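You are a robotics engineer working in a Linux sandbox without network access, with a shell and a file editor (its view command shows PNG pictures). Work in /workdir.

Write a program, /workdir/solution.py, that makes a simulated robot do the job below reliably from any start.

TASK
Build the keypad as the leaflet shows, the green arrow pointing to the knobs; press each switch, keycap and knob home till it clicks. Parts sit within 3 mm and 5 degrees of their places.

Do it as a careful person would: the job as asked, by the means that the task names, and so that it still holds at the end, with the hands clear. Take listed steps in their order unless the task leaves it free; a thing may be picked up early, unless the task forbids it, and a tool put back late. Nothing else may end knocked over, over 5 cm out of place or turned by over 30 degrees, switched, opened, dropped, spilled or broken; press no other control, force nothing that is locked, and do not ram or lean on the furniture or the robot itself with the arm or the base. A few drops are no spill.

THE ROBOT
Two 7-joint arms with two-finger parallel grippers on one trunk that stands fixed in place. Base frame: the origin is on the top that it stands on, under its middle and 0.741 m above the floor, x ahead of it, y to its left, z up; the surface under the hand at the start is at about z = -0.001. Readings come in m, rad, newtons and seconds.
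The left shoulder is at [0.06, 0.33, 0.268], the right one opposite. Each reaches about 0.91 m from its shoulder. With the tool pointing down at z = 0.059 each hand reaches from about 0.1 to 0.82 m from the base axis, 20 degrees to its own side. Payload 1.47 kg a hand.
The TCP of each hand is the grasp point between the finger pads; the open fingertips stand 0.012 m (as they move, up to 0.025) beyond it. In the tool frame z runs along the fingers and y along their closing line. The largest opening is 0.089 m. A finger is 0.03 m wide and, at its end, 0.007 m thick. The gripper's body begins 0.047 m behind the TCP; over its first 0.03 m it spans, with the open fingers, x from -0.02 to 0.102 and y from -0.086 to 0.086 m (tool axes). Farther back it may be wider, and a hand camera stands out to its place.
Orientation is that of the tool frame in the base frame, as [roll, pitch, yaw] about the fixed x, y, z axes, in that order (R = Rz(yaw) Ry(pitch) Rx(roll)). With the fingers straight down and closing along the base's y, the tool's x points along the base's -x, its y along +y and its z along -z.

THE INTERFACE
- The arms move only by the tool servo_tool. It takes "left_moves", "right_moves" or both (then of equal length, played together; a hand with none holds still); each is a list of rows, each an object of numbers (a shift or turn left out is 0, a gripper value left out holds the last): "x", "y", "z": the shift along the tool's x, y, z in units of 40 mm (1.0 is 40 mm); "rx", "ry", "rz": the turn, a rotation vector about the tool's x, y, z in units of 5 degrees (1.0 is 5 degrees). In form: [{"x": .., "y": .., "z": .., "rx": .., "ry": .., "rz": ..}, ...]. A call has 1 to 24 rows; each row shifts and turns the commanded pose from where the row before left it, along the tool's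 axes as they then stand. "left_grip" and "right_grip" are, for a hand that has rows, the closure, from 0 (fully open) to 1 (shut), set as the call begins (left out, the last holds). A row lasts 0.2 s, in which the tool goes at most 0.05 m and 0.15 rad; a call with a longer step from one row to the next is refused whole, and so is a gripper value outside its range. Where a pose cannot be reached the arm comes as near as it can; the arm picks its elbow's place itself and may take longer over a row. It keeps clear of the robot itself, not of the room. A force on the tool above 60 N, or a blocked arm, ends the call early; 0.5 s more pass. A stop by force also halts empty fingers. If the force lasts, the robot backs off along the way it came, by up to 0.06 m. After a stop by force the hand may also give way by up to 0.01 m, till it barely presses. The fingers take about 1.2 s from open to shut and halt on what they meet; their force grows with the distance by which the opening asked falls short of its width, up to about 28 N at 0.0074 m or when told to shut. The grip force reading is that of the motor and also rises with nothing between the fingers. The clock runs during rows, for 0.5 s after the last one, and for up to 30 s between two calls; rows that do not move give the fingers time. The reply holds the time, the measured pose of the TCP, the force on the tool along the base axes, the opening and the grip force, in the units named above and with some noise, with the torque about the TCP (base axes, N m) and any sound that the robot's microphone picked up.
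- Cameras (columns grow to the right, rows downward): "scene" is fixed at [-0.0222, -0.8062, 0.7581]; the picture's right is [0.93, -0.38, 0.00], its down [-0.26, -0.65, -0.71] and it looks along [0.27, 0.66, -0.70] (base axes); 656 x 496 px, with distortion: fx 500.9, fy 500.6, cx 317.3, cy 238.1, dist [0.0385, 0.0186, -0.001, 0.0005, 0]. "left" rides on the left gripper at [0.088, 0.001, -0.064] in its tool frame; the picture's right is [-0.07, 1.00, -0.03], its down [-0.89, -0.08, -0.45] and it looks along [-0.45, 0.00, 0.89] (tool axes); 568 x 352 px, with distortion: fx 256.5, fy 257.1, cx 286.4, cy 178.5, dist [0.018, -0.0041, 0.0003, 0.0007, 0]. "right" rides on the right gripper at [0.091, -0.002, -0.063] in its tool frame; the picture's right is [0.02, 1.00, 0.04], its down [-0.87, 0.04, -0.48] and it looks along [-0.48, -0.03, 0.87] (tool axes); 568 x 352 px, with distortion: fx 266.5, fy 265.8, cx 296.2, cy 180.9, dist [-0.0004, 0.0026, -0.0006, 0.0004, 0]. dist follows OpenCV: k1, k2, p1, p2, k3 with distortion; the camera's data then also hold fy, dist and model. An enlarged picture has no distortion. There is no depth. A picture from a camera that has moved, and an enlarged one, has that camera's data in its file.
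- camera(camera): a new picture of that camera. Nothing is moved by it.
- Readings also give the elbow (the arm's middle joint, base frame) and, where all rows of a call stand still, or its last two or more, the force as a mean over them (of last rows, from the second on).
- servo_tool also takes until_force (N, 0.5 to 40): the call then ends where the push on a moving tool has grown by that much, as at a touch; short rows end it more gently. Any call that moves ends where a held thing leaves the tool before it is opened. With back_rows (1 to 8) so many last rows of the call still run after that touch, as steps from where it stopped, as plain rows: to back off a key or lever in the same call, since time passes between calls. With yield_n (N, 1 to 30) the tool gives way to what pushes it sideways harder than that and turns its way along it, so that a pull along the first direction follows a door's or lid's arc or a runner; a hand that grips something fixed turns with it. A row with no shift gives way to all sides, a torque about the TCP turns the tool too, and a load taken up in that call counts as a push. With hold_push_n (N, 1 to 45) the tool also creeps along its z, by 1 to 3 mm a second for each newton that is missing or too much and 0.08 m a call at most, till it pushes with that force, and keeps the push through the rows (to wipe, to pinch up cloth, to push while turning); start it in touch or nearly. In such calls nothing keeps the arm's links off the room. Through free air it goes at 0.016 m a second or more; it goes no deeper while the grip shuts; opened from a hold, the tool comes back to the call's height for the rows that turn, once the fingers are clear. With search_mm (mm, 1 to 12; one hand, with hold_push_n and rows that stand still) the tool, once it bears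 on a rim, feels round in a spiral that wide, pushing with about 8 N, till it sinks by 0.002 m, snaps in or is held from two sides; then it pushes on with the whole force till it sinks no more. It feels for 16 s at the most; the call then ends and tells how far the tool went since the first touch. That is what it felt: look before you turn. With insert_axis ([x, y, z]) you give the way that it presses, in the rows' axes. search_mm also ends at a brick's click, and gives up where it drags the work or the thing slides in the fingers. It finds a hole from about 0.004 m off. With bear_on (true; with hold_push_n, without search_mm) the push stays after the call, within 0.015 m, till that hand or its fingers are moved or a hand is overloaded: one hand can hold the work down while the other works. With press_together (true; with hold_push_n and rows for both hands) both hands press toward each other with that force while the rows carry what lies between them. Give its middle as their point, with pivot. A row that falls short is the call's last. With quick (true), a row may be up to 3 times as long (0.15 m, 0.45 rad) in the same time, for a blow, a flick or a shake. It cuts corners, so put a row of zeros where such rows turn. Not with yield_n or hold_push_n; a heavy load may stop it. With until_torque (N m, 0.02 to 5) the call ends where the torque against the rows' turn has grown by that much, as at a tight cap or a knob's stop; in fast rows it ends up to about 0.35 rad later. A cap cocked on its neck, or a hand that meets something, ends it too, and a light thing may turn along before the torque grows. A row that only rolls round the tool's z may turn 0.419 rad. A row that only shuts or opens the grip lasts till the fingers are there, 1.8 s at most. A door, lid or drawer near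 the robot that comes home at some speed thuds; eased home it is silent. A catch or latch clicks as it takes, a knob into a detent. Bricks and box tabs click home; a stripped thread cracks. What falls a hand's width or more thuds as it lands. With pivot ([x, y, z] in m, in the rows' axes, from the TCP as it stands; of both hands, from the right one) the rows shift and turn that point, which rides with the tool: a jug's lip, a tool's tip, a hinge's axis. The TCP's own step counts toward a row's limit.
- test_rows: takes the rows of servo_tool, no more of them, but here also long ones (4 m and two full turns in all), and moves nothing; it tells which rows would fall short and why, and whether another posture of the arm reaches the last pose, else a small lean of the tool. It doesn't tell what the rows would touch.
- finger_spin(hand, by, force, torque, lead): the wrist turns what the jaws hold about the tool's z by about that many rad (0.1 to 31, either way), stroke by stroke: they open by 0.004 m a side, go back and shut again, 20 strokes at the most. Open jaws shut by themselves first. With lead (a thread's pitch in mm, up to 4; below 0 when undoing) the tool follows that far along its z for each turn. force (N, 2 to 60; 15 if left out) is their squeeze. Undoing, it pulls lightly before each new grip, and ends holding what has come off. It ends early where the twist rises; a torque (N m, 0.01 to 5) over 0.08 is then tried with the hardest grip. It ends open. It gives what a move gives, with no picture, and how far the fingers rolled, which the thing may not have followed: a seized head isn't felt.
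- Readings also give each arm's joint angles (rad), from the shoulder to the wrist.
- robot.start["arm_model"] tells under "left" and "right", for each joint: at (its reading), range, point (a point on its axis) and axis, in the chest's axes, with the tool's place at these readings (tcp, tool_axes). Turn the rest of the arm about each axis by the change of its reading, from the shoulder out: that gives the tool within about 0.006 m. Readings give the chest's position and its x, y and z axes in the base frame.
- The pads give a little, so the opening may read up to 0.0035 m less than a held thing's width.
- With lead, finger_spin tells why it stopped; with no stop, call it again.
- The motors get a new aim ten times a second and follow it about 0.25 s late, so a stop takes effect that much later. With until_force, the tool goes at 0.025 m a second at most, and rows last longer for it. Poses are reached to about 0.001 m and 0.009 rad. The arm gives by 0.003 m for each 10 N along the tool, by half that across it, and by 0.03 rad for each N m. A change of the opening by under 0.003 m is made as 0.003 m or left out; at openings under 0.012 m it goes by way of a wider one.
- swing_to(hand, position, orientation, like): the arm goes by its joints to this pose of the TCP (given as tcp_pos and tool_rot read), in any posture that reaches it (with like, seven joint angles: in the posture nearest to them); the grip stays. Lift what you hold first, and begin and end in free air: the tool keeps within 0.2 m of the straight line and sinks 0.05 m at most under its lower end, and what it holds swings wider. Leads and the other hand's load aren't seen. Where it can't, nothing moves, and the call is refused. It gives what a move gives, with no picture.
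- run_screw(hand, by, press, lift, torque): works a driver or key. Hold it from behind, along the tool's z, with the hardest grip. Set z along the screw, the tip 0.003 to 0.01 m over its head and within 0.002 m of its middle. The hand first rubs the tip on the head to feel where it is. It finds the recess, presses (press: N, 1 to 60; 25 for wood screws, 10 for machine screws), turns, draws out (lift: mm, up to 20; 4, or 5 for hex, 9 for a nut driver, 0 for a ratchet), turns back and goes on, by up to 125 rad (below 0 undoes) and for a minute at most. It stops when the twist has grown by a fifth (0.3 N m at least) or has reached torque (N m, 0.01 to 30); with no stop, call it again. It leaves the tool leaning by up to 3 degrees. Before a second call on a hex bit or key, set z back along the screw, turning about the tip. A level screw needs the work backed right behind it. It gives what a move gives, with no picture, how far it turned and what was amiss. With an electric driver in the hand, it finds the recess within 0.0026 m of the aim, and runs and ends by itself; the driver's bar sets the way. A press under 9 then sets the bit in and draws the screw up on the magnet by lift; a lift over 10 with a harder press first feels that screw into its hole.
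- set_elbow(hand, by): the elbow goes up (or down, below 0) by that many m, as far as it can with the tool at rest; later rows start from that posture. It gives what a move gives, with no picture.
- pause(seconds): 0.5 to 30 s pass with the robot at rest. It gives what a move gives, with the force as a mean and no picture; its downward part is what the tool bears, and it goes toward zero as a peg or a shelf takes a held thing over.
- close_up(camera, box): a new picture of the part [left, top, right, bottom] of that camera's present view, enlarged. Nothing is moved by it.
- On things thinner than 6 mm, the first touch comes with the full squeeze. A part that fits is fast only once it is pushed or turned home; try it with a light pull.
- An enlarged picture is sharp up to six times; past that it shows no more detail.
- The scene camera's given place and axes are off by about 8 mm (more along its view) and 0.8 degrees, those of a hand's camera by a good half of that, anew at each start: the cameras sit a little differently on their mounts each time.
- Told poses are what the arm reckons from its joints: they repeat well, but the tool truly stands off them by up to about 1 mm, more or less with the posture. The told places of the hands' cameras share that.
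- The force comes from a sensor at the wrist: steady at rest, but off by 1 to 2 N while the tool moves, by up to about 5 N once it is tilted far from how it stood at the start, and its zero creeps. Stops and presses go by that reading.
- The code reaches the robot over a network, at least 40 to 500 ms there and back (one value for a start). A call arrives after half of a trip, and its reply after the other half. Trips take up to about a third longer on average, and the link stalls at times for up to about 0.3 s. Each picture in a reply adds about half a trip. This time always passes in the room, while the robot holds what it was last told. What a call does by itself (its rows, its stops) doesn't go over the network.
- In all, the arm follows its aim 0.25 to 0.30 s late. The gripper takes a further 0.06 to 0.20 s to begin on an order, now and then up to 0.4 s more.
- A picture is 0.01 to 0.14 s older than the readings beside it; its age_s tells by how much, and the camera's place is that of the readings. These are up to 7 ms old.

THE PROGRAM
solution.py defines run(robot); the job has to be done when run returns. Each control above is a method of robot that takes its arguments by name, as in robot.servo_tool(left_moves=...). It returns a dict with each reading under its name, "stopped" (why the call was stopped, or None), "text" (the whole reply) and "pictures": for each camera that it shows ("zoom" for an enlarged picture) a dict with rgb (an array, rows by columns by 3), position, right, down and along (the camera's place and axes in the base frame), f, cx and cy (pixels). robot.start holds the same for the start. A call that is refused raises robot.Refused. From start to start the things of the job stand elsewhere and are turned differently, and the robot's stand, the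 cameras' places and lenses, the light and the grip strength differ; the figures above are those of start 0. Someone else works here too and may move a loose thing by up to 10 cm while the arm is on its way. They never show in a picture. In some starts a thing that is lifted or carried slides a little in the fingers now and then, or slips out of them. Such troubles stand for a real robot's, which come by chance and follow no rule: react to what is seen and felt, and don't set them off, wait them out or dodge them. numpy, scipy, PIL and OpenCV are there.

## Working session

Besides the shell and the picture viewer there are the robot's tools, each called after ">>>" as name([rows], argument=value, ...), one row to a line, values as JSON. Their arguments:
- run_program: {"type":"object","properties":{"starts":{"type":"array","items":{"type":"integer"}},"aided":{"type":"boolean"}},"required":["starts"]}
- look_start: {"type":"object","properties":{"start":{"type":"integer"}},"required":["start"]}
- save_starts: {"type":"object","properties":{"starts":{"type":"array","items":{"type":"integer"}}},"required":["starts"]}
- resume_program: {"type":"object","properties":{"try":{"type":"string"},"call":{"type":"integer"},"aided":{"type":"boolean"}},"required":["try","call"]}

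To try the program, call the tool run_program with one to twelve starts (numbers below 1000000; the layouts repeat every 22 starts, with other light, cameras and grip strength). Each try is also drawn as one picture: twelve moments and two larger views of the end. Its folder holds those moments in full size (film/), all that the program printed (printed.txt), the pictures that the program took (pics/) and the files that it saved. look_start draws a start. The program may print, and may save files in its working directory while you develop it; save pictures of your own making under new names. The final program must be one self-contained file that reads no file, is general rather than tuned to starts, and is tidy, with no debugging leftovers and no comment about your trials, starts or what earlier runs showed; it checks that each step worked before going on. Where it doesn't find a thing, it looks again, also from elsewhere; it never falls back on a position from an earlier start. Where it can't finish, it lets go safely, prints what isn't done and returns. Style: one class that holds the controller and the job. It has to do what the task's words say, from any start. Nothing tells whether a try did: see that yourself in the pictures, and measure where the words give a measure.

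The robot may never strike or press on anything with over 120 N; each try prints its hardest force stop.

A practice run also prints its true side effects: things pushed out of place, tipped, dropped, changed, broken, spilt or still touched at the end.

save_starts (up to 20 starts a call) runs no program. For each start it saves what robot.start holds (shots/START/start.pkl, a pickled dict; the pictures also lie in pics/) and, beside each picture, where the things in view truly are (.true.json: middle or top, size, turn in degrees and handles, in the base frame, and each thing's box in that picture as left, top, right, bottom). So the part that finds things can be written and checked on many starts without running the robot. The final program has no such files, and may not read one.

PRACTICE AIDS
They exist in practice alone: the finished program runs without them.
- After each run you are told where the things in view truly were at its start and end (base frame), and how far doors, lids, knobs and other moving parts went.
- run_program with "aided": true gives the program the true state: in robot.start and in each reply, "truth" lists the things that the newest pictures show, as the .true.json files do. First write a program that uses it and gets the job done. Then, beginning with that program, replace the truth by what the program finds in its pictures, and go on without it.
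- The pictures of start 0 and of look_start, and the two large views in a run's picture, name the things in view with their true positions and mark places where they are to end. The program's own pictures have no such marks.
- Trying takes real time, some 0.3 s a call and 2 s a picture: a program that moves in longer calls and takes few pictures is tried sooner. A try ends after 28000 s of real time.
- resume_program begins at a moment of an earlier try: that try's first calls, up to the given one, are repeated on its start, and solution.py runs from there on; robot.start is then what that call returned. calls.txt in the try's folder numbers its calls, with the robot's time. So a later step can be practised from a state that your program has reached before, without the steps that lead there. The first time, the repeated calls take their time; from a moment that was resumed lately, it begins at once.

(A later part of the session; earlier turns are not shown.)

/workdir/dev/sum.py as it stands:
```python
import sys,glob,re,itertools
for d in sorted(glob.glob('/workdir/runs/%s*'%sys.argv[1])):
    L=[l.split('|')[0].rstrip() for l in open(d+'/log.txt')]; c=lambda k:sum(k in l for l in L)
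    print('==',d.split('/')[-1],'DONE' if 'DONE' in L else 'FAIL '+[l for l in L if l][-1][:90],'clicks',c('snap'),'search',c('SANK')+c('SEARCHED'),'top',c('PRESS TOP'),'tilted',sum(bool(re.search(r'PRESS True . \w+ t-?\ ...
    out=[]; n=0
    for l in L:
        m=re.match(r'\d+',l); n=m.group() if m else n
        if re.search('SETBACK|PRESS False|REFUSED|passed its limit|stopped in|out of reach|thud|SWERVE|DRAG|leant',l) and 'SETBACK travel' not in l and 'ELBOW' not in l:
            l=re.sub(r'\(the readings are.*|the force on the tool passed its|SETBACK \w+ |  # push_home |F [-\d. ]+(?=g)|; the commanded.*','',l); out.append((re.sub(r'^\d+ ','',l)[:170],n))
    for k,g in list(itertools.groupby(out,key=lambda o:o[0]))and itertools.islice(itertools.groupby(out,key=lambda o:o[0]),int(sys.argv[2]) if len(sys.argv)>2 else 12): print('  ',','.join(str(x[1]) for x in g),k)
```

>>> run_program(starts=[320,321,322,323,324,325,326,327,328,329,331,337])

```text
start 320: the program ran to its end; ended at 745 s after 562 calls; force stops 0; side effects: none; picture: runs/028_start320/film.png
truly, at the start (base frame, m): keypad case middle [0.299, -0.094, 0.01], turned -93.0 degrees; key switch middle [0.248, 0.299, 0.0], turned -13.0 degrees; red keycap middle [0.33, -0.243, -0.001], turned 122.0 degrees; key switch middle [0.351, 0.113, 0.0], turned -6.0 degrees; green keycap middle [0.169, -0.238, -0.001], turned 12.0 degrees; key switch middle [0.41, -0.039, 0.0], turned -146.0 degrees; white keycap middle [0.212, -0.032, -0.001], turned 147.0 degrees; key switch middle [0.133, -0.031, 0.0], turned 147.0 degrees; yellow keycap middle [0.393, -0.118, -0.001], turned 108.0 degrees; key switch middle [0.403, 0.341, 0.0], turned -176.0 degrees; purple keycap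 middle [0.123, -0.144, -0.001], turned -176.0 degrees; key switch middle [0.276, 0.017, 0.0], turned 165.0 degrees; blue keycap middle [0.251, -0.396, -0.001], turned -76.0 degrees; key switch middle [0.213, 0.224, 0.0], turned 150.0 degrees; black keycap middle [0.329, 0.029, -0.001], turned -8.0 degrees; brass knob middle [0.072, -0.22, 0.0], turned -139.0 degrees
truly, at the end (base frame, m): keypad case middle [0.248, -0.165, 0.01], turned -92.0 degrees; red keycap middle [0.272, -0.118, 0.028], turned 87.0 degrees; key switch middle [0.271, -0.144, 0.018], turned -3.0 degrees; green keycap middle [0.271, -0.144, 0.028], turned -93.0 degrees; key switch middle [0.225, -0.155, 0.018], turned 88.0 degrees; white keycap middle [0.27, -0.169, 0.028], turned 177.0 degrees; yellow keycap middle [0.227, -0.103, 0.028], turned 177.0 degrees; key switch middle [0.27, -0.169, 0.018], turned 177.0 degrees; purple keycap middle [0.226, -0.129, 0.028], turned 176.0 degrees; blue keycap middle [0.225, -0.155, 0.028], turned -2.0 degrees; key switch middle [0.224, -0.18, 0.018], turned 87.0 degrees; black keycap middle [0.224, -0.18, 0.028], turned -3.0 degrees; brass knob middle [0.222, -0.219, 0.026], turned -9.0 degrees; brass knob middle [0.268, -0.221, 0.026], turned 84.0 degrees; leaflet middle [0.567, -0.012, 0.119], turned -109.0 degrees
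The keypad is built.

start 321: the program ran to its end; ended at 1081 s after 657 calls; force stops 0; side effects: none; picture: runs/028_start321/film.png
truly, at the start (base frame, m): keypad case middle [0.34, -0.14, 0.013], turned 125.0 degrees; key switch middle [0.489, 0.116, 0.003], turned -111.0 degrees; black keycap middle [0.304, -0.369, 0.002], turned 78.0 degrees; key switch middle [0.495, 0.221, 0.003], turned -116.0 degrees; green keycap middle [0.22, -0.504, 0.002], turned 57.0 degrees; key switch middle [0.163, 0.006, 0.003], turned 36.0 degrees; white keycap middle [0.112, -0.21, 0.002], turned 47.0 degrees; key switch middle [0.186, -0.188, 0.003], turned 52.0 degrees; yellow keycap middle [0.263, -0.269, 0.002], turned 95.0 degrees; key switch middle [0.409, 0.264, 0.003], turned 73.0 degrees; purple keycap middle [0.432, -0.447, 0.002], turned -77.0 degrees; key switch middle [0.447, 0.08, 0.003], turned 52.0 degrees; blue keycap middle [0.365, -0.284, 0.002], turned 94.0 degrees; key switch middle [0.186, 0.059, 0.003], turned 174.0 degrees; red keycap middle [0.367, -0.324, 0.002], turned 151.0 degrees; brass knob middle [0.297, -0.288, 0.003], turned -91.0 degrees
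truly, at the end (base frame, m): keypad case middle [0.344, -0.143, 0.013], turned 124.0 degrees; key switch middle [0.325, -0.152, 0.02], turned -146.0 degrees; black keycap middle [0.352, -0.192, 0.03], turned 33.0 degrees; key switch middle [0.368, -0.138, 0.02], turned -146.0 degrees; green keycap middle [0.339, -0.172, 0.03], turned 124.0 degrees; key switch middle [0.339, -0.172, 0.02], turned -57.0 degrees; white keycap middle [0.325, -0.152, 0.03], turned -146.0 degrees; key switch middle [0.352, -0.192, 0.02], turned 33.0 degrees; yellow keycap middle [0.395, -0.179, 0.03], turned -146.0 degrees; key switch middle [0.395, -0.179, 0.02], turned 34.0 degrees; purple keycap middle [0.381, -0.158, 0.03], turned -146.0 degrees; key switch middle [0.381, -0.158, 0.02], turned 124.0 degrees; blue keycap middle [0.368, -0.138, 0.03], turned 124.0 degrees; key switch middle [0.354, -0.118, 0.02], turned -146.0 degrees; red keycap middle [0.354, -0.118, 0.03], turned 124.0 degrees; brass knob middle [0.298, -0.111, 0.028], turned -101.0 degrees
The keypad is built.

start 322: the program ran to its end; ended at 728 s after 471 calls; force stops 0; side effects: none; picture: runs/028_start322/film.png
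truly, at the start (base frame, m): keypad case middle [0.329, -0.045, 0.014], turned -7.0 degrees; key switch middle [0.241, 0.11, 0.004], turned -151.0 degrees; black keycap middle [0.201, 0.001, 0.003], turned 42.0 degrees; key switch middle [0.261, 0.23, 0.004], turned -102.0 degrees; green keycap middle [0.261, -0.35, 0.003], turned -108.0 degrees; key switch middle [0.428, 0.046, 0.004], turned 114.0 degrees; purple keycap middle [0.21, -0.21, 0.003], turned 35.0 degrees; key switch middle [0.268, 0.342, 0.004], turned 32.0 degrees; yellow keycap middle [0.258, -0.125, 0.003], turned 55.0 degrees; key switch middle [0.457, 0.152, 0.004], turned 143.0 degrees; blue keycap middle [0.129, -0.139, 0.003], turned 170.0 degrees; key switch middle [0.545, 0.172, 0.004], turned -161.0 degrees; white keycap middle [0.132, -0.249, 0.003], turned -90.0 degrees; key switch middle [0.302, -0.161, 0.004], turned -15.0 degrees; red keycap middle [0.16, -0.174, 0.003], turned -110.0 degrees; brass knob middle [0.146, 0.021, 0.004], turned 23.0 degrees
truly, at the end (base frame, m): keypad case middle [0.329, -0.044, 0.014], turned -7.0 degrees; key switch middle [0.267, -0.06, 0.022], turned 173.0 degrees; black keycap middle [0.285, -0.018, 0.032], turned 83.0 degrees; key switch middle [0.292, -0.063, 0.022], turned 173.0 degrees; green keycap middle [0.31, -0.021, 0.032], turned -7.0 degrees; key switch middle [0.31, -0.021, 0.022], turned 173.0 degrees; purple keycap middle [0.335, -0.024, 0.032], turned 83.0 degrees; key switch middle [0.342, -0.069, 0.022], turned 83.0 degrees; yellow keycap middle [0.267, -0.06, 0.032], turned 83.0 degrees; key switch middle [0.335, -0.024, 0.022], turned 83.0 degrees; blue keycap middle [0.292, -0.063, 0.032], turned 173.0 degrees; key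 switch middle [0.317, -0.066, 0.022], turned -97.0 degrees; white keycap middle [0.317, -0.066, 0.032], turned -97.0 degrees; key switch middle [0.285, -0.018, 0.022], turned -7.0 degrees; red keycap middle [0.342, -0.069, 0.032], turned -97.0 degrees; brass knob middle [0.385, -0.03, 0.03], turned 16.0 degrees
The keypad is built.

start 323: the program ran to its end; ended at 777 s after 559 calls; force stops 0; side effects: none; picture: runs/028_start323/film.png
truly, at the start (base frame, m): keypad case middle [0.226, -0.04, 0.011], turned -83.0 degrees; key switch middle [0.348, 0.16, 0.002], turned 160.0 degrees; black keycap middle [0.272, -0.349, 0.0], turned -149.0 degrees; key switch middle [0.316, 0.074, 0.002], turned -141.0 degrees; green keycap middle [0.349, -0.218, 0.0], turned -87.0 degrees; key switch middle [0.13, -0.059, 0.002], turned 119.0 degrees; purple keycap middle [0.46, -0.24, 0.0], turned 176.0 degrees; key switch middle [0.07, 0.233, 0.002], turned -90.0 degrees; yellow keycap middle [0.362, -0.454, 0.0], turned 161.0 degrees; key switch middle [0.031, 0.093, 0.002], turned 176.0 degrees; blue keycap middle [0.422, -0.35, 0.0], turned 111.0 degrees; key switch middle [0.306, 0.16, 0.002], turned -8.0 degrees; white keycap middle [0.356, -0.039, 0.0], turned 118.0 degrees; key switch middle [0.338, -0.004, 0.002], turned -63.0 degrees; red keycap middle [0.365, -0.401, 0.0], turned -17.0 degrees; brass knob middle [0.066, -0.06, 0.002], turned 179.0 degrees
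truly, at the end (base frame, m): keypad case middle [0.225, -0.04, 0.011], turned -83.0 degrees; purple keycap middle [0.246, -0.04, 0.029], turned 7.0 degrees; key switch middle [0.204, -0.058, 0.019], turned -83.0 degrees; yellow keycap middle [0.195, 0.016, 0.029], turned -173.0 degrees; blue keycap middle [0.198, -0.009, 0.029], turned 97.0 degrees; white keycap middle [0.201, -0.033, 0.029], turned -173.0 degrees; red keycap middle [0.204, -0.058, 0.029], turned 7.0 degrees; brass knob middle [0.209, -0.096, 0.027], turned 166.0 degrees; brass knob middle [0.252, -0.09, 0.027], turned 14.0 degrees; leaflet middle [0.5, 0.028, 0.135], turned -85.0 degrees
The keypad is built.

start 324: the program ran to its end; ended at 854 s after 550 calls; force stops 0; side effects: none; picture: runs/028_start324/film.png
truly, at the start (base frame, m): keypad case middle [0.295, 0.119, 0.008], turned 179.0 degrees; key switch middle [0.306, 0.405, -0.001], turned -67.0 degrees; black keycap middle [0.128, -0.113, -0.003], turned 98.0 degrees; key switch middle [0.474, 0.236, -0.001], turned -70.0 degrees; green keycap middle [0.323, 0.031, -0.003], turned -92.0 degrees; key switch middle [0.457, 0.168, -0.001], turned -15.0 degrees; purple keycap middle [0.265, -0.075, -0.003], turned 104.0 degrees; key switch middle [0.245, 0.258, -0.001], turned -4.0 degrees; yellow keycap middle [0.221, -0.074, -0.003], turned 152.0 degrees; key switch middle [0.386, 0.011, -0.001], turned -115.0 degrees; blue keycap middle [0.251, -0.301, -0.003], turned 123.0 degrees; key switch middle [0.373, -0.06, -0.001], turned 160.0 degrees; white keycap middle [0.201, -0.377, -0.003], turned 123.0 degrees; key switch middle [0.384, 0.478, -0.001], turned 18.0 degrees; red keycap middle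 [0.288, 0.269, -0.003], turned -90.0 degrees; brass knob middle [0.388, -0.112, -0.001], turned 177.0 degrees
truly, at the end (base frame, m): keypad case middle [0.292, 0.119, 0.008], turned -180.0 degrees; key switch middle [0.301, 0.142, 0.016], turned -90.0 degrees; black keycap middle [0.339, 0.098, 0.026], turned 90.0 degrees; key switch middle [0.326, 0.142, 0.016], turned -90.0 degrees; green keycap middle [0.314, 0.098, 0.026], turned 179.0 degrees; key switch middle [0.277, 0.142, 0.016], turned 0.0 degrees; purple keycap middle [0.289, 0.098, 0.026], turned 90.0 degrees; key switch middle [0.289, 0.098, 0.016], turned 1.0 degrees; yellow keycap middle [0.351, 0.142, 0.026], turned -179.0 degrees; key switch middle [0.314, 0.098, 0.016], turned -90.0 degrees; blue keycap middle [0.326, 0.142, 0.026], turned 90.0 degrees; key switch middle [0.339, 0.098, 0.016], turned -180.0 degrees; white keycap middle [0.301, 0.142, 0.026], turned 90.0 degrees; red keycap middle [0.277, 0.142, 0.026], turned -90.0 degrees; brass knob middle [0.239, 0.097, 0.024], turned 173.0 degrees; brass knob middle [0.239, 0.141, 0.024], turned 103.0 degrees
The keypad is built.

start 325: the program ran to its end; ended at 622 s after 476 calls; force stops 0; side effects: none; picture: runs/028_start325/film.png
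truly, at the start (base frame, m): keypad case middle [0.346, -0.093, 0.01], turned 147.0 degrees; key switch middle [0.222, 0.348, 0.001], turned -57.0 degrees; key switch middle [0.395, 0.295, 0.001], turned 50.0 degrees; green keycap middle [0.175, 0.039, -0.001], turned -179.0 degrees; key switch middle [0.363, 0.002, 0.001], turned 8.0 degrees; blue keycap middle [0.355, -0.316, -0.001], turned 9.0 degrees; key switch middle [0.321, 0.026, 0.001], turned -85.0 degrees; yellow keycap middle [0.15, -0.044, -0.001], turned 95.0 degrees; key switch middle [0.448, 0.068, 0.001], turned -178.0 degrees; red keycap middle [0.151, -0.088, -0.001], turned -57.0 degrees; key switch middle [0.478, 0.12, 0.001], turned 13.0 degrees; white keycap middle [0.274, -0.28, -0.001], turned -76.0 degrees; key switch middle [0.571, 0.192, 0.001], turned -114.0 degrees; brass knob middle [0.202, -0.07, 0.001], turned 147.0 degrees; brass knob middle [0.343, 0.064, 0.001], turned 66.0 degrees; leaflet middle [0.592, -0.113, 0.132], turned -94.0 degrees
truly, at the end (base frame, m): keypad case middle [0.349, -0.095, 0.01], turned 146.0 degrees; key switch middle [0.349, -0.068, 0.018], turned -33.0 degrees; key switch middle [0.355, -0.124, 0.018], turned -34.0 degrees; blue keycap middle [0.335, -0.111, 0.027], turned -34.0 degrees; key switch middle [0.375, -0.138, 0.018], turned -124.0 degrees; key switch middle [0.41, -0.109, 0.018], turned -123.0 degrees; key switch middle [0.369, -0.081, 0.018], turned 56.0 degrees; key switch middle [0.335, -0.111, 0.018], turned -124.0 degrees; black keycap middle [0.349, -0.068, 0.027], turned -125.0 degrees; brass knob middle [0.318, -0.047, 0.025], turned 133.0 degrees; brass knob middle [0.294, -0.083, 0.025], turned 76.0 degrees; leaflet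 middle [0.592, -0.113, 0.132], turned -94.0 degrees
The keypad is built.

start 326: the program ran to its end; ended at 746 s after 512 calls; force stops 0; side effects: none; picture: runs/028_start326/film.png
truly, at the start (base frame, m): keypad case middle [0.158, 0.055, 0.01], turned -28.0 degrees; key switch middle [0.183, 0.309, 0.0], turned 112.0 degrees; purple keycap middle [0.242, -0.269, -0.002], turned -68.0 degrees; key switch middle [0.122, 0.206, 0.0], turned -92.0 degrees; green keycap middle [0.357, -0.299, -0.002], turned -120.0 degrees; key switch middle [0.389, 0.152, 0.0], turned -124.0 degrees; blue keycap middle [0.447, -0.135, -0.002], turned -116.0 degrees; key switch middle [0.381, 0.286, 0.0], turned -94.0 degrees; yellow keycap middle [0.361, -0.181, -0.002], turned 160.0 degrees; red keycap middle [0.422, -0.279, -0.002], turned 4.0 degrees; white keycap middle [0.408, -0.042, -0.002], turned 105.0 degrees; key switch middle [0.281, 0.158, 0.0], turned -64.0 degrees; black keycap middle [0.285, -0.112, -0.002], turned -128.0 degrees; brass knob middle [0.373, 0.077, 0.0], turned -7.0 degrees; brass knob middle [0.369, -0.056, 0.0], turned 29.0 degrees; leaflet middle [0.574, 0.147, 0.123], turned -101.0 degrees
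truly, at the end (base frame, m): keypad case middle [0.159, 0.053, 0.01], turned -28.0 degrees; purple keycap middle [0.127, 0.095, 0.028], turned -28.0 degrees; green keycap middle [0.149, 0.083, 0.028], turned -28.0 degrees; key switch middle [0.127, 0.095, 0.018], turned -118.0 degrees; blue keycap middle [0.172, 0.071, 0.028], turned -28.0 degrees; key switch middle [0.172, 0.071, 0.018], turned -118.0 degrees; yellow keycap middle [0.095, 0.061, 0.028], turned 152.0 degrees; red keycap middle [0.117, 0.049, 0.028], turned -28.0 degrees; key switch middle [0.162, 0.025, 0.018], turned -28.0 degrees; white keycap middle [0.14, 0.037, 0.028], turned 62.0 degrees; black keycap middle [0.162, 0.025, 0.028], turned -118.0 degrees; brass knob middle [0.196, 0.007, 0.025], turned -15.0 degrees; brass knob middle [0.217, 0.047, 0.025], turned 17.0 degrees; leaflet middle [0.574, 0.147, 0.123], turned -101.0 degrees
The keypad is built.

start 327: the program ran to its end; ended at 635 s after 451 calls; force stops 0; side effects: none; picture: runs/028_start327/film.png
truly, at the start (base frame, m): keypad case middle [0.226, -0.092, 0.009], turned -29.0 degrees; key switch middle [0.317, 0.035, -0.001], turned -32.0 degrees; black keycap middle [0.444, -0.178, -0.002], turned -94.0 degrees; key switch middle [0.329, 0.082, -0.001], turned -31.0 degrees; green keycap middle [0.192, -0.235, -0.002], turned -95.0 degrees; key switch middle [0.25, 0.103, -0.001], turned -151.0 degrees; purple keycap middle [0.094, -0.215, -0.002], turned 18.0 degrees; key switch middle [0.437, 0.177, -0.001], turned 99.0 degrees; yellow keycap middle [0.416, -0.282, -0.002], turned 108.0 degrees; key switch middle [0.368, 0.34, -0.001], turned 9.0 degrees; blue keycap middle [0.445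, 0.088, -0.002], turned -167.0 degrees; key switch middle [0.538, 0.134, -0.001], turned -77.0 degrees; white keycap middle [0.287, -0.329, -0.002], turned -62.0 degrees; key switch middle [0.329, 0.332, -0.001], turned -161.0 degrees; red keycap middle [0.239, -0.362, -0.002], turned 118.0 degrees; brass knob middle [0.467, -0.019, -0.001], turned -64.0 degrees
truly, at the end (base frame, m): keypad case middle [0.226, -0.092, 0.009], turned -29.0 degrees; key switch middle [0.217, -0.062, 0.017], turned -119.0 degrees; black keycap middle [0.194, -0.05, 0.027], turned -119.0 degrees; key switch middle [0.239, -0.075, 0.017], turned -28.0 degrees; green keycap middle [0.217, -0.062, 0.027], turned -28.0 degrees; purple keycap middle [0.239, -0.075, 0.027], turned -28.0 degrees; key switch middle [0.194, -0.05, 0.017], turned 61.0 degrees; yellow keycap middle [0.162, -0.083, 0.027], turned 151.0 degrees; key switch middle [0.184, -0.096, 0.017], turned -29.0 degrees; blue keycap middle [0.184, -0.096, 0.027], turned 151.0 degrees; key switch middle [0.228, -0.12, 0.017], turned -29.0 degrees; white keycap middle [0.206, -0.108, 0.027], turned -119.0 degrees; key switch middle [0.206, -0.108, 0.017], turned -119.0 degrees; red keycap middle [0.228, -0.12, 0.027], turned 61.0 degrees; brass knob middle [0.262, -0.138, 0.024], turned -56.0 degrees; brass knob middle [0.284, -0.099, 0.024], turned -45.0 degrees
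The keypad is built.

start 328: the program ran to its end; ended at 813 s after 606 calls; force stops 0; side effects: none; picture: runs/028_start328/film.png
truly, at the start (base frame, m): keypad case middle [0.509, 0.046, 0.01], turned -162.0 degrees; key switch middle [0.638, -0.075, 0.001], turned -10.0 degrees; black keycap middle [0.218, -0.116, -0.001], turned -53.0 degrees; key switch middle [0.711, 0.23, 0.001], turned -34.0 degrees; green keycap middle [0.377, 0.062, -0.001], turned -143.0 degrees; key switch middle [0.609, -0.029, 0.001], turned -133.0 degrees; purple keycap middle [0.172, 0.211, -0.001], turned 38.0 degrees; key switch middle [0.47, 0.145, 0.001], turned 52.0 degrees; yellow keycap middle [0.112, 0.038, -0.001], turned -26.0 degrees; key switch middle [0.574, -0.046, 0.001], turned -32.0 degrees; blue keycap middle [0.644, 0.002, -0.001], turned 86.0 degrees; key switch middle [0.702, -0.054, 0.001], turned 176.0 degrees; white keycap middle [0.523, 0.171, -0.001], turned -102.0 degrees; key switch middle [0.73, 0.314, 0.001], turned 31.0 degrees; red keycap middle [0.253, -0.209, -0.001], turned -94.0 degrees; brass knob middle [0.181, 0.056, 0.001], turned -14.0 degrees
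truly, at the end (base frame, m): keypad case middle [0.519, 0.051, 0.01], turned -163.0 degrees; key switch middle [0.497, 0.068, 0.018], turned -73.0 degrees; black keycap middle [0.569, 0.044, 0.027], turned 107.0 degrees; key switch middle [0.569, 0.044, 0.018], turned 107.0 degrees; green keycap middle [0.545, 0.037, 0.027], turned -163.0 degrees; key switch middle [0.545, 0.037, 0.018], turned 107.0 degrees; purple keycap middle [0.522, 0.03, 0.027], turned 107.0 degrees; key switch middle [0.568, 0.089, 0.018], turned 17.0 degrees; yellow keycap middle [0.568, 0.089, 0.027], turned -73.0 degrees; key switch middle [0.522, 0.03, 0.018], turned -74.0 degrees; blue keycap middle [0.544, 0.082, 0.027], turned 107.0 degrees; key switch middle [0.521, 0.075, 0.018], turned 107.0 degrees; white keycap middle [0.521, 0.075, 0.027], turned -73.0 degrees; key switch middle [0.544, 0.082, 0.018], turned -73.0 degrees; red keycap middle [0.497, 0.068, 0.027], turned -164.0 degrees; brass knob middle [0.461, 0.058, 0.025], turned 3.0 degrees
The keypad is built.

start 329: the program ran to its end; ended at 844 s after 590 calls; force stops 0; side effects: none; picture: runs/028_start329/film.png
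truly, at the start (base frame, m): keypad case middle [0.353, 0.035, 0.008], turned 18.0 degrees; key switch middle [0.188, 0.223, -0.001], turned 20.0 degrees; purple keycap middle [0.302, -0.081, -0.003], turned -95.0 degrees; key switch middle [0.255, -0.027, -0.001], turned 97.0 degrees; green keycap middle [0.38, -0.236, -0.003], turned 10.0 degrees; key switch middle [0.261, -0.093, -0.001], turned 143.0 degrees; black keycap middle [0.484, -0.062, -0.003], turned -92.0 degrees; key switch middle [0.451, 0.201, -0.001], turned -19.0 degrees; yellow keycap middle [0.401, -0.133, -0.003], turned -8.0 degrees; key switch middle [0.387, 0.23, -0.001], turned -77.0 degrees; white keycap middle [0.212, -0.038, -0.003], turned -60.0 degrees; key switch middle [0.415, 0.17, -0.001], turned 77.0 degrees; red keycap middle [0.364, -0.097, -0.003], turned 157.0 degrees; key switch middle [0.458, 0.301, -0.001], turned -110.0 degrees; blue keycap middle [0.525, -0.254, -0.003], turned 112.0 degrees; brass knob middle [0.423, -0.217, -0.001], turned 176.0 degrees
truly, at the end (base frame, m): keypad case middle [0.354, 0.037, 0.008], turned 19.0 degrees; key switch middle [0.307, -0.003, 0.015], turned 20.0 degrees; purple keycap middle [0.304, 0.041, 0.025], turned -71.0 degrees; key switch middle [0.327, 0.049, 0.015], turned 110.0 degrees; green keycap middle [0.327, 0.049, 0.025], turned 19.0 degrees; key switch middle [0.376, 0.021, 0.015], turned 109.0 degrees; black keycap middle [0.35, 0.057, 0.025], turned -70.0 degrees; key switch middle [0.33, 0.005, 0.015], turned 20.0 degrees; yellow keycap middle [0.307, -0.003, 0.025], turned 20.0 degrees; key switch middle [0.35, 0.057, 0.015], turned -70.0 degrees; white keycap middle [0.33, 0.005, 0.025], turned -71.0 degrees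; key switch middle [0.304, 0.041, 0.015], turned 109.0 degrees; red keycap middle [0.353, 0.013, 0.025], turned -161.0 degrees; key switch middle [0.353, 0.013, 0.015], turned -161.0 degrees; blue keycap middle [0.376, 0.021, 0.025], turned -161.0 degrees; brass knob middle [0.396, 0.073, 0.023], turned 168.0 degrees
The keypad is built.

start 331: the program ran to its end; ended at 726 s after 460 calls; force stops 0; side effects: none; picture: runs/028_start331/film.png
truly, at the start (base frame, m): keypad case middle [0.219, 0.15, 0.009], turned -104.0 degrees; key switch middle [0.335, 0.132, -0.001], turned -3.0 degrees; purple keycap middle [0.37, -0.002, -0.002], turned -34.0 degrees; key switch middle [0.433, 0.214, -0.001], turned 137.0 degrees; green keycap middle [0.205, 0.022, -0.002], turned -2.0 degrees; key switch middle [0.499, 0.332, -0.001], turned -55.0 degrees; black keycap middle [0.396, -0.194, -0.002], turned -4.0 degrees; key switch middle [0.253, 0.337, -0.001], turned -89.0 degrees; yellow keycap middle [0.295, -0.002, -0.002], turned 130.0 degrees; key switch middle [0.307, 0.235, -0.001], turned 10.0 degrees; white keycap middle [0.529, -0.193, -0.002], turned 174.0 degrees; key switch middle [0.39, 0.219, -0.001], turned -112.0 degrees; red keycap middle [0.375, -0.123, -0.002], turned 175.0 degrees; key switch middle [0.36, 0.052, -0.001], turned -78.0 degrees; blue keycap middle [0.174, -0.185, -0.002], turned 142.0 degrees; brass knob middle [0.27, -0.107, -0.001], turned -160.0 degrees
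truly, at the end (base frame, m): keypad case middle [0.219, 0.151, 0.009], turned -104.0 degrees; key switch middle [0.245, 0.167, 0.017], turned 76.0 degrees; purple keycap middle [0.251, 0.192, 0.027], turned -14.0 degrees; key switch middle [0.204, 0.19, 0.017], turned 166.0 degrees; green keycap middle [0.245, 0.167, 0.027], turned -104.0 degrees; key switch middle [0.192, 0.141, 0.017], turned -14.0 degrees; black keycap middle [0.239, 0.142, 0.027], turned -14.0 degrees; key switch middle [0.211, 0.215, 0.017], turned -104.0 degrees; yellow keycap middle [0.211, 0.215, 0.027], turned 166.0 degrees; key switch middle [0.198, 0.166, 0.017], turned 76.0 degrees; white keycap middle [0.204, 0.19, 0.027], turned 166.0 degrees; key switch middle [0.239, 0.142, 0.017], turned -104.0 degrees; red keycap middle [0.198, 0.166, 0.027], turned 166.0 degrees; key switch middle [0.251, 0.192, 0.017], turned -14.0 degrees; blue keycap middle [0.192, 0.141, 0.027], turned 166.0 degrees; brass knob middle [0.182, 0.103, 0.025], turned -151.0 degrees
The keypad is built.

start 337: the program ran to its end; ended at 1057 s after 635 calls; force stops 0; side effects: none; picture: runs/028_start337/film.png
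truly, at the start (base frame, m): keypad case middle [0.136, 0.03, 0.013], turned -65.0 degrees; key switch middle [0.041, 0.16, 0.003], turned -33.0 degrees; black keycap middle [0.332, -0.323, 0.002], turned 3.0 degrees; key switch middle [0.096, 0.205, 0.003], turned 32.0 degrees; green keycap middle [0.328, -0.379, 0.002], turned 122.0 degrees; key switch middle [0.214, 0.094, 0.003], turned -80.0 degrees; purple keycap middle [0.339, -0.247, 0.002], turned 119.0 degrees; key switch middle [0.138, 0.369, 0.003], turned 121.0 degrees; yellow keycap middle [0.271, 0.045, 0.002], turned 69.0 degrees; key switch middle [0.328, 0.109, 0.003], turned -87.0 degrees; blue keycap middle [0.254, -0.042, 0.002], turned -165.0 degrees; key switch middle [0.363, 0.287, 0.003], turned 71.0 degrees; white keycap middle [0.278, -0.075, 0.002], turned 65.0 degrees; key switch middle [0.226, 0.381, 0.003], turned -45.0 degrees; red keycap middle [0.244, -0.101, 0.002], turned -76.0 degrees; brass knob middle [0.277, -0.158, 0.003], turned -17.0 degrees
truly, at the end (base frame, m): keypad case middle [0.136, 0.029, 0.013], turned -66.0 degrees; key switch middle [0.147, 0.058, 0.021], turned 24.0 degrees; black keycap middle [0.136, 0.082, 0.031], turned 24.0 degrees; key switch middle [0.111, 0.028, 0.021], turned 24.0 degrees; green keycap middle [0.147, 0.058, 0.031], turned -65.0 degrees; key switch middle [0.136, 0.082, 0.021], turned -66.0 degrees; purple keycap middle [0.158, 0.035, 0.031], turned 115.0 degrees; key switch middle [0.122, 0.005, 0.021], turned -156.0 degrees; yellow keycap middle [0.09, 0.075, 0.031], turned 25.0 degrees; key switch middle [0.09, 0.075, 0.021], turned -156.0 degrees; blue keycap middle [0.1, 0.051, 0.031], turned -156.0 degrees; key switch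 middle [0.158, 0.035, 0.021], turned 25.0 degrees; white keycap middle [0.111, 0.028, 0.031], turned 114.0 degrees; key switch middle [0.1, 0.051, 0.021], turned 114.0 degrees; red keycap middle [0.122, 0.005, 0.031], turned 24.0 degrees; brass knob middle [0.179, -0.012, 0.029], turned -14.0 degrees
The keypad is built.
```

```bash
cd /workdir; python dev/sum.py 028 14; grep -c HALFWAY runs/028*/log.txt; grep -c swing_to runs/028*/calls.txt
```

```text
== 028_start320 DONE clicks 16 search 2 top 0 tilted 4 unreach 1 thud 0
   30 the right hand did not touch the plate
   317 fetch/travel r t421 [206.4 213.4 67.0 60.5 -20.1] g22.9 right hand out of reach, approached as far as the arm can: row 20 (row 20: the arm would meet the other arm; short
   317 the right hand was short of its aim
== 028_start321 DONE clicks 16 search 1 top 0 tilted 0 unreach 1 thud 0
   174 the switch could not be taken where it was seen
   323 insert/travel l t522 [164.5 -34.6 72.5 0.8 -20.9] g0.0 stopped in row 7 (left hand): the held thing left the tool
   323 a part slipped out of the left hand
   379 the white could not be taken where it was seen
   419 the white does not lie as it was seen
   617 the knob did not go in
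== 028_start322 DONE clicks 16 search 2 top 1 tilted 1 unreach 0 thud 0
== 028_start323 DONE clicks 16 search 10 top 3 tilted 2 unreach 2 thud 0
== 028_start324 DONE clicks 16 search 4 top 3 tilted 1 unreach 0 thud 0
== 028_start325 DONE clicks 16 search 4 top 0 tilted 2 unreach 1 thud 0
   177 the switch could not be taken where it was seen
== 028_start326 DONE clicks 16 search 4 top 3 tilted 2 unreach 0 thud 0
== 028_start327 DONE clicks 16 search 0 top 0 tilted 1 unreach 0 thud 0
== 028_start328 DONE clicks 16 search 2 top 1 tilted 2 unreach 11 thud 0
   173,278 the switch did not go in
   467 the blue could not be taken where it was seen
== 028_start329 DONE clicks 16 search 2 top 7 tilted 0 unreach 0 thud 0
== 028_start331 DONE clicks 16 search 3 top 0 tilted 1 unreach 0 thud 0
== 028_start337 DONE clicks 16 search 0 top 8 tilted 3 unreach 18 thud 0
   36,41 the right hand can't get round the case
   43   # move SWERVE right 55 -0.39 -0.47 1.72 2.35 0.65 0.84 2.14 -0.48 -0.29 1.82 2.37 0.42 0.74 2.3
   271 the switch did not go in
   340 the green could not be taken where it was seen
runs/028_start320/log.txt:0
runs/028_start321/log.txt:1
runs/028_start322/log.txt:0
runs/028_start323/log.txt:8
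runs/028_start324/log.txt:1
runs/028_start325/log.txt:0
runs/028_start326/log.txt:0
runs/028_start327/log.txt:0
runs/028_start328/log.txt:0
runs/028_start329/log.txt:1
runs/028_start331/log.txt:0
runs/028_start337/log.txt:1
runs/028_start320/calls.txt:0
runs/028_start321/calls.txt:1
runs/028_start322/calls.txt:0
runs/028_start323/calls.txt:8
runs/028_start324/calls.txt:1
runs/028_start325/calls.txt:0
runs/028_start326/calls.txt:0
runs/028_start327/calls.txt:0
runs/028_start328/calls.txt:0
runs/028_start329/calls.txt:1
runs/028_start331/calls.txt:0
runs/028_start337/calls.txt:1
```

View /workdir/runs/028_start321/film.png

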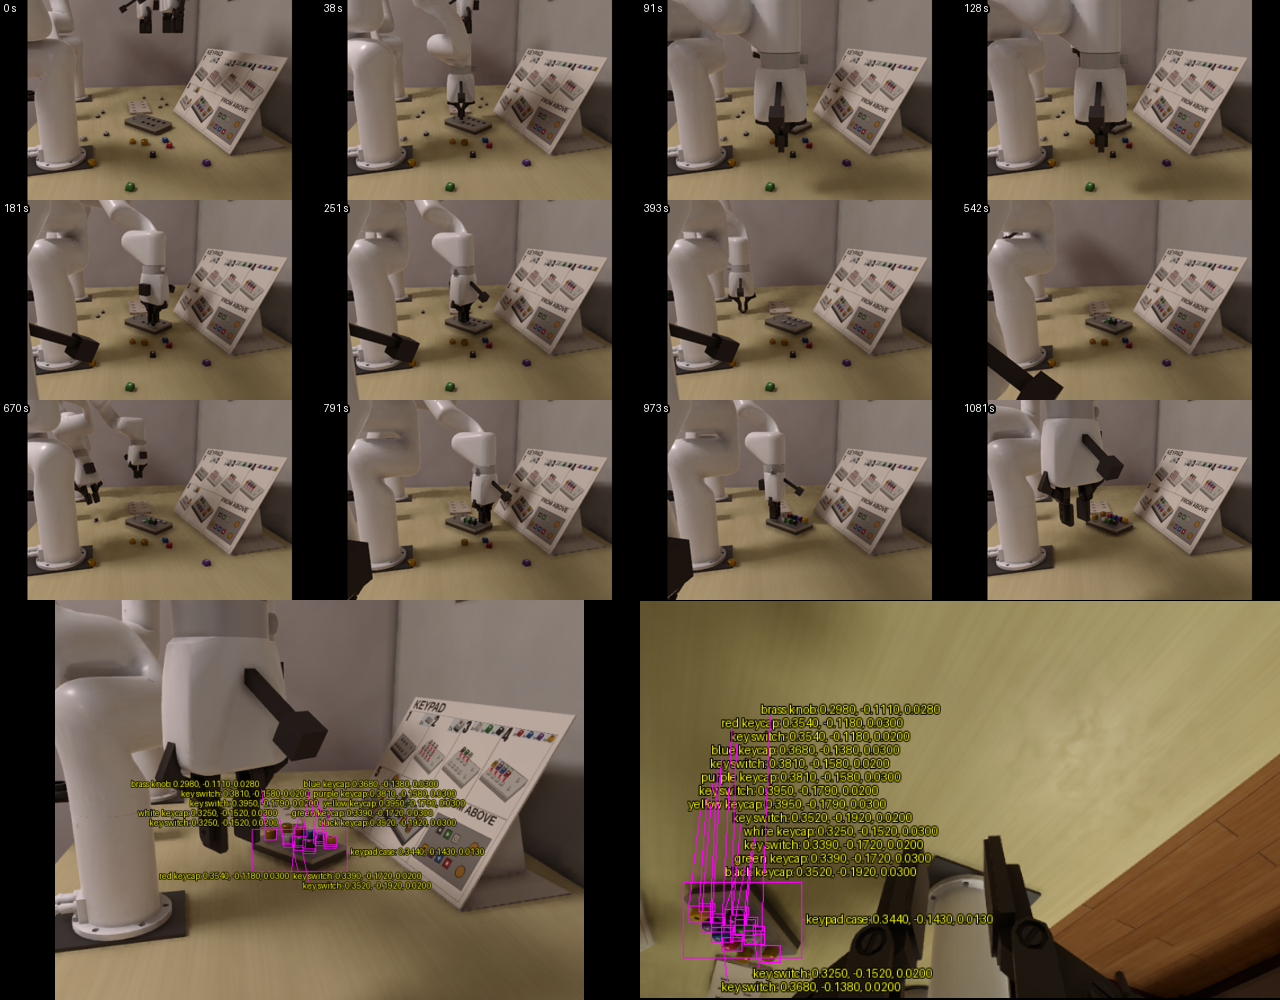

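```bash
cd /workdir; grep -n -B2 -A2 HALFWAY runs/028_start323/log.txt | cut -c1-200 | head -70; echo; sed -n 1,200p runs/028_start320/log.txt | grep -n "^2[5-9] \|^3[0-5] \|SETBACK" | cut -c1-200
```

```text
363-259 go_halfway/go_to_any r t363 [60.0 89.4 94.3 30.2 0.0] F 0.0 0.6 0.1 g18.7 | q [1.279, -0.005, 0.29, 2.389, 0.005, 0.752, 1.038]
364-260 travel/go_halfway r t364 [59.9 89.4 94.3 30.3 0.0] F 0.0 0.5 0.1 g18.7 | q [1.279, -0.005, 0.29, 2.391, 0.005, 0.752, 1.038]
365:  # go_halfway HALFWAY right off 0.29
366-262 go_halfway/go_to_any r t367 [60.3 89.9 93.3 -30.2 0.0] F -0.1 0.6 0.1 g18.7 | q [1.29, 0.002, 0.281, 2.384, 0.0, 0.757, 2.098]
367-263 travel/go_halfway r t368 [60.2 90.0 93.2 -30.2 0.0] F -0.1 0.8 0.2 g18.7 | q [1.29, 0.002, 0.281, 2.384, 0.0, 0.757, 2.096]
368:  # go_halfway HALFWAY right off 0.28
369-265 go_halfway/go_to_any r t370 [60.2 90.0 93.3 -30.2 0.0] F -0.2 0.6 0.1 g18.7 | q [1.29, 0.002, 0.281, 2.384, 0.0, 0.757, 2.096]
370-266 travel/go_halfway r t372 [60.2 90.0 93.3 -30.2 0.0] F -0.1 0.7 0.2 g18.7 | q [1.29, 0.002, 0.281, 2.384, 0.0, 0.757, 2.096]
371:  # go_halfway HALFWAY right off 0.28
372-268 go_halfway/go_to_any r t374 [60.2 90.0 93.3 -30.2 0.0] F -0.2 0.7 0.2 g18.7 | q [1.29, 0.002, 0.281, 2.384, 0.0, 0.757, 2.096]
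373-269 travel/go_halfway r t375 [60.2 90.0 93.3 -30.2 0.0] F -0.1 0.7 0.2 g18.7 | q [1.29, 0.002, 0.281, 2.384, 0.0, 0.757, 2.096]
374:  # go_halfway HALFWAY right off 0.28
375-  # travel FAILED right 70.9 242.6 6.7 -90.3 -20.0
376-271 park/go_to_any l t377 [357.3 627.2 93.0 -75.1 -0.2] F -0.1 -0.5 -0.4 g18.7 | q [-0.166, 0.002, -0.618, 2.386, -0.002, 0.75, -2.093]
377-273 go_halfway/go_to_any r t379 [60.2 90.0 93.3 -30.2 0.0] F -0.3 0.6 0.2 g18.7 | q [1.29, 0.002, 0.281, 2.384, 0.0, 0.757, 2.096]
378-274 travel/go_halfway r t380 [60.2 90.0 93.3 -30.2 0.0] F -0.1 0.7 0.3 g18.7 | q [1.29, 0.002, 0.281, 2.384, 0.0, 0.757, 2.096]
379:  # go_halfway HALFWAY right off 0.28
380-276 go_halfway/go_to_any r t382 [60.2 90.0 93.3 -30.1 0.0] F -0.2 0.7 0.2 g18.7 | q [1.29, 0.002, 0.281, 2.384, 0.0, 0.757, 2.096]
381-277 travel/go_halfway r t383 [60.2 90.0 93.3 -30.2 0.0] F -0.1 0.6 0.2 g18.7 | q [1.29, 0.002, 0.281, 2.384, 0.0, 0.757, 2.096]
382:  # go_halfway HALFWAY right off 0.28
383-279 go_halfway/go_to_any r t385 [60.2 90.0 93.3 -30.2 0.0] F -0.2 0.7 0.3 g18.7 | q [1.29, 0.002, 0.281, 2.384, 0.0, 0.757, 2.096]
384-280 travel/go_halfway r t386 [60.2 90.0 93.3 -30.1 0.0] F -0.1 0.7 0.2 g18.7 | q [1.29, 0.002, 0.281, 2.384, 0.0, 0.757, 2.096]
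385:  # go_halfway HALFWAY right off 0.28
386-282 go_halfway/go_to_any r t388 [60.2 90.0 93.3 -30.2 0.0] F -0.1 0.6 0.2 g18.7 | q [1.29, 0.002, 0.281, 2.384, 0.0, 0.757, 2.096]
387-283 travel/go_halfway r t390 [60.2 90.0 93.3 -30.2 0.0] F -0.1 0.8 0.2 g18.7 | q [1.29, 0.002, 0.281, 2.384, 0.0, 0.757, 2.096]
388:  # go_halfway HALFWAY right off 0.28
389-  # travel FAILED right 70.9 243.1 7.9 -90.3 -25.0
390-285 park/go_to_any r t393 [284.8 -201.0 163.5 -30.0 0.0] F 0.3 0.8 0.1 g18.7 | q [0.796, -0.752, -0.251, 2.768, -0.192, 1.121, 1.218]

39:26 touch_plate/travel r t34 [302.1 -43.7 66.5 -92.9 0.0] F 0.2 -0.3 0.0 g0.0 | q [0.77, -0.075, 0.099, 2.569, 0.01, 0.648, 2.482]
40:27 pic confirm_case/look_past 
42:28 calibrate/touch_plate r t35 [301.6 -44.4 40.6 -92.9 0.0] F 0.0 -0.2 0.1 g0.0 | q [0.766, -0.005, 0.103, 2.59, -0.002, 0.557, 2.491]
43:29 touch_plate/feel r t40 [301.5 -44.1 20.8 -92.9 0.0] F 0.0 -0.2 0.0 g0.0 | q [0.764, 0.054, 0.105, 2.595, -0.014, 0.49, 2.501]
44:30 touch_plate/feel r t46 [301.6 -43.9 4.0 -92.9 0.0] F 0.0 0.0 -0.1 g0.0 | q [0.764, 0.11, 0.101, 2.599, -0.03, 0.431, 2.513]
45:SETBACK calibrate the right hand did not touch the plate
46:32 build/get_clear r t47 [302.3 -44.2 67.2 -92.9 0.2] F -0.1 0.0 0.1 g0.0 | q [0.757, -0.073, 0.11, 2.562, 0.017, 0.66, 2.475]
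48:34 park/go_to_any r t50 [282.7 -460.3 93.5 -90.3 -0.2] F -0.1 0.2 0.1 g0.0 | q [0.024, -0.705, -0.618, 2.894, -0.489, 0.915, 1.417]
49:35 park/go_to_any r t52 [282.8 -460.1 93.2 -90.2 -0.1] F -0.1 0.1 -0.3 g0.0 ELBOW 0.019 [-0.0969, -0.3641, 0.5189] [-0.0769, -0.326, 0.5321] | q [-0.178, -0.639, -0.396, 2.908, -0.305, 0.859, 1.276
```

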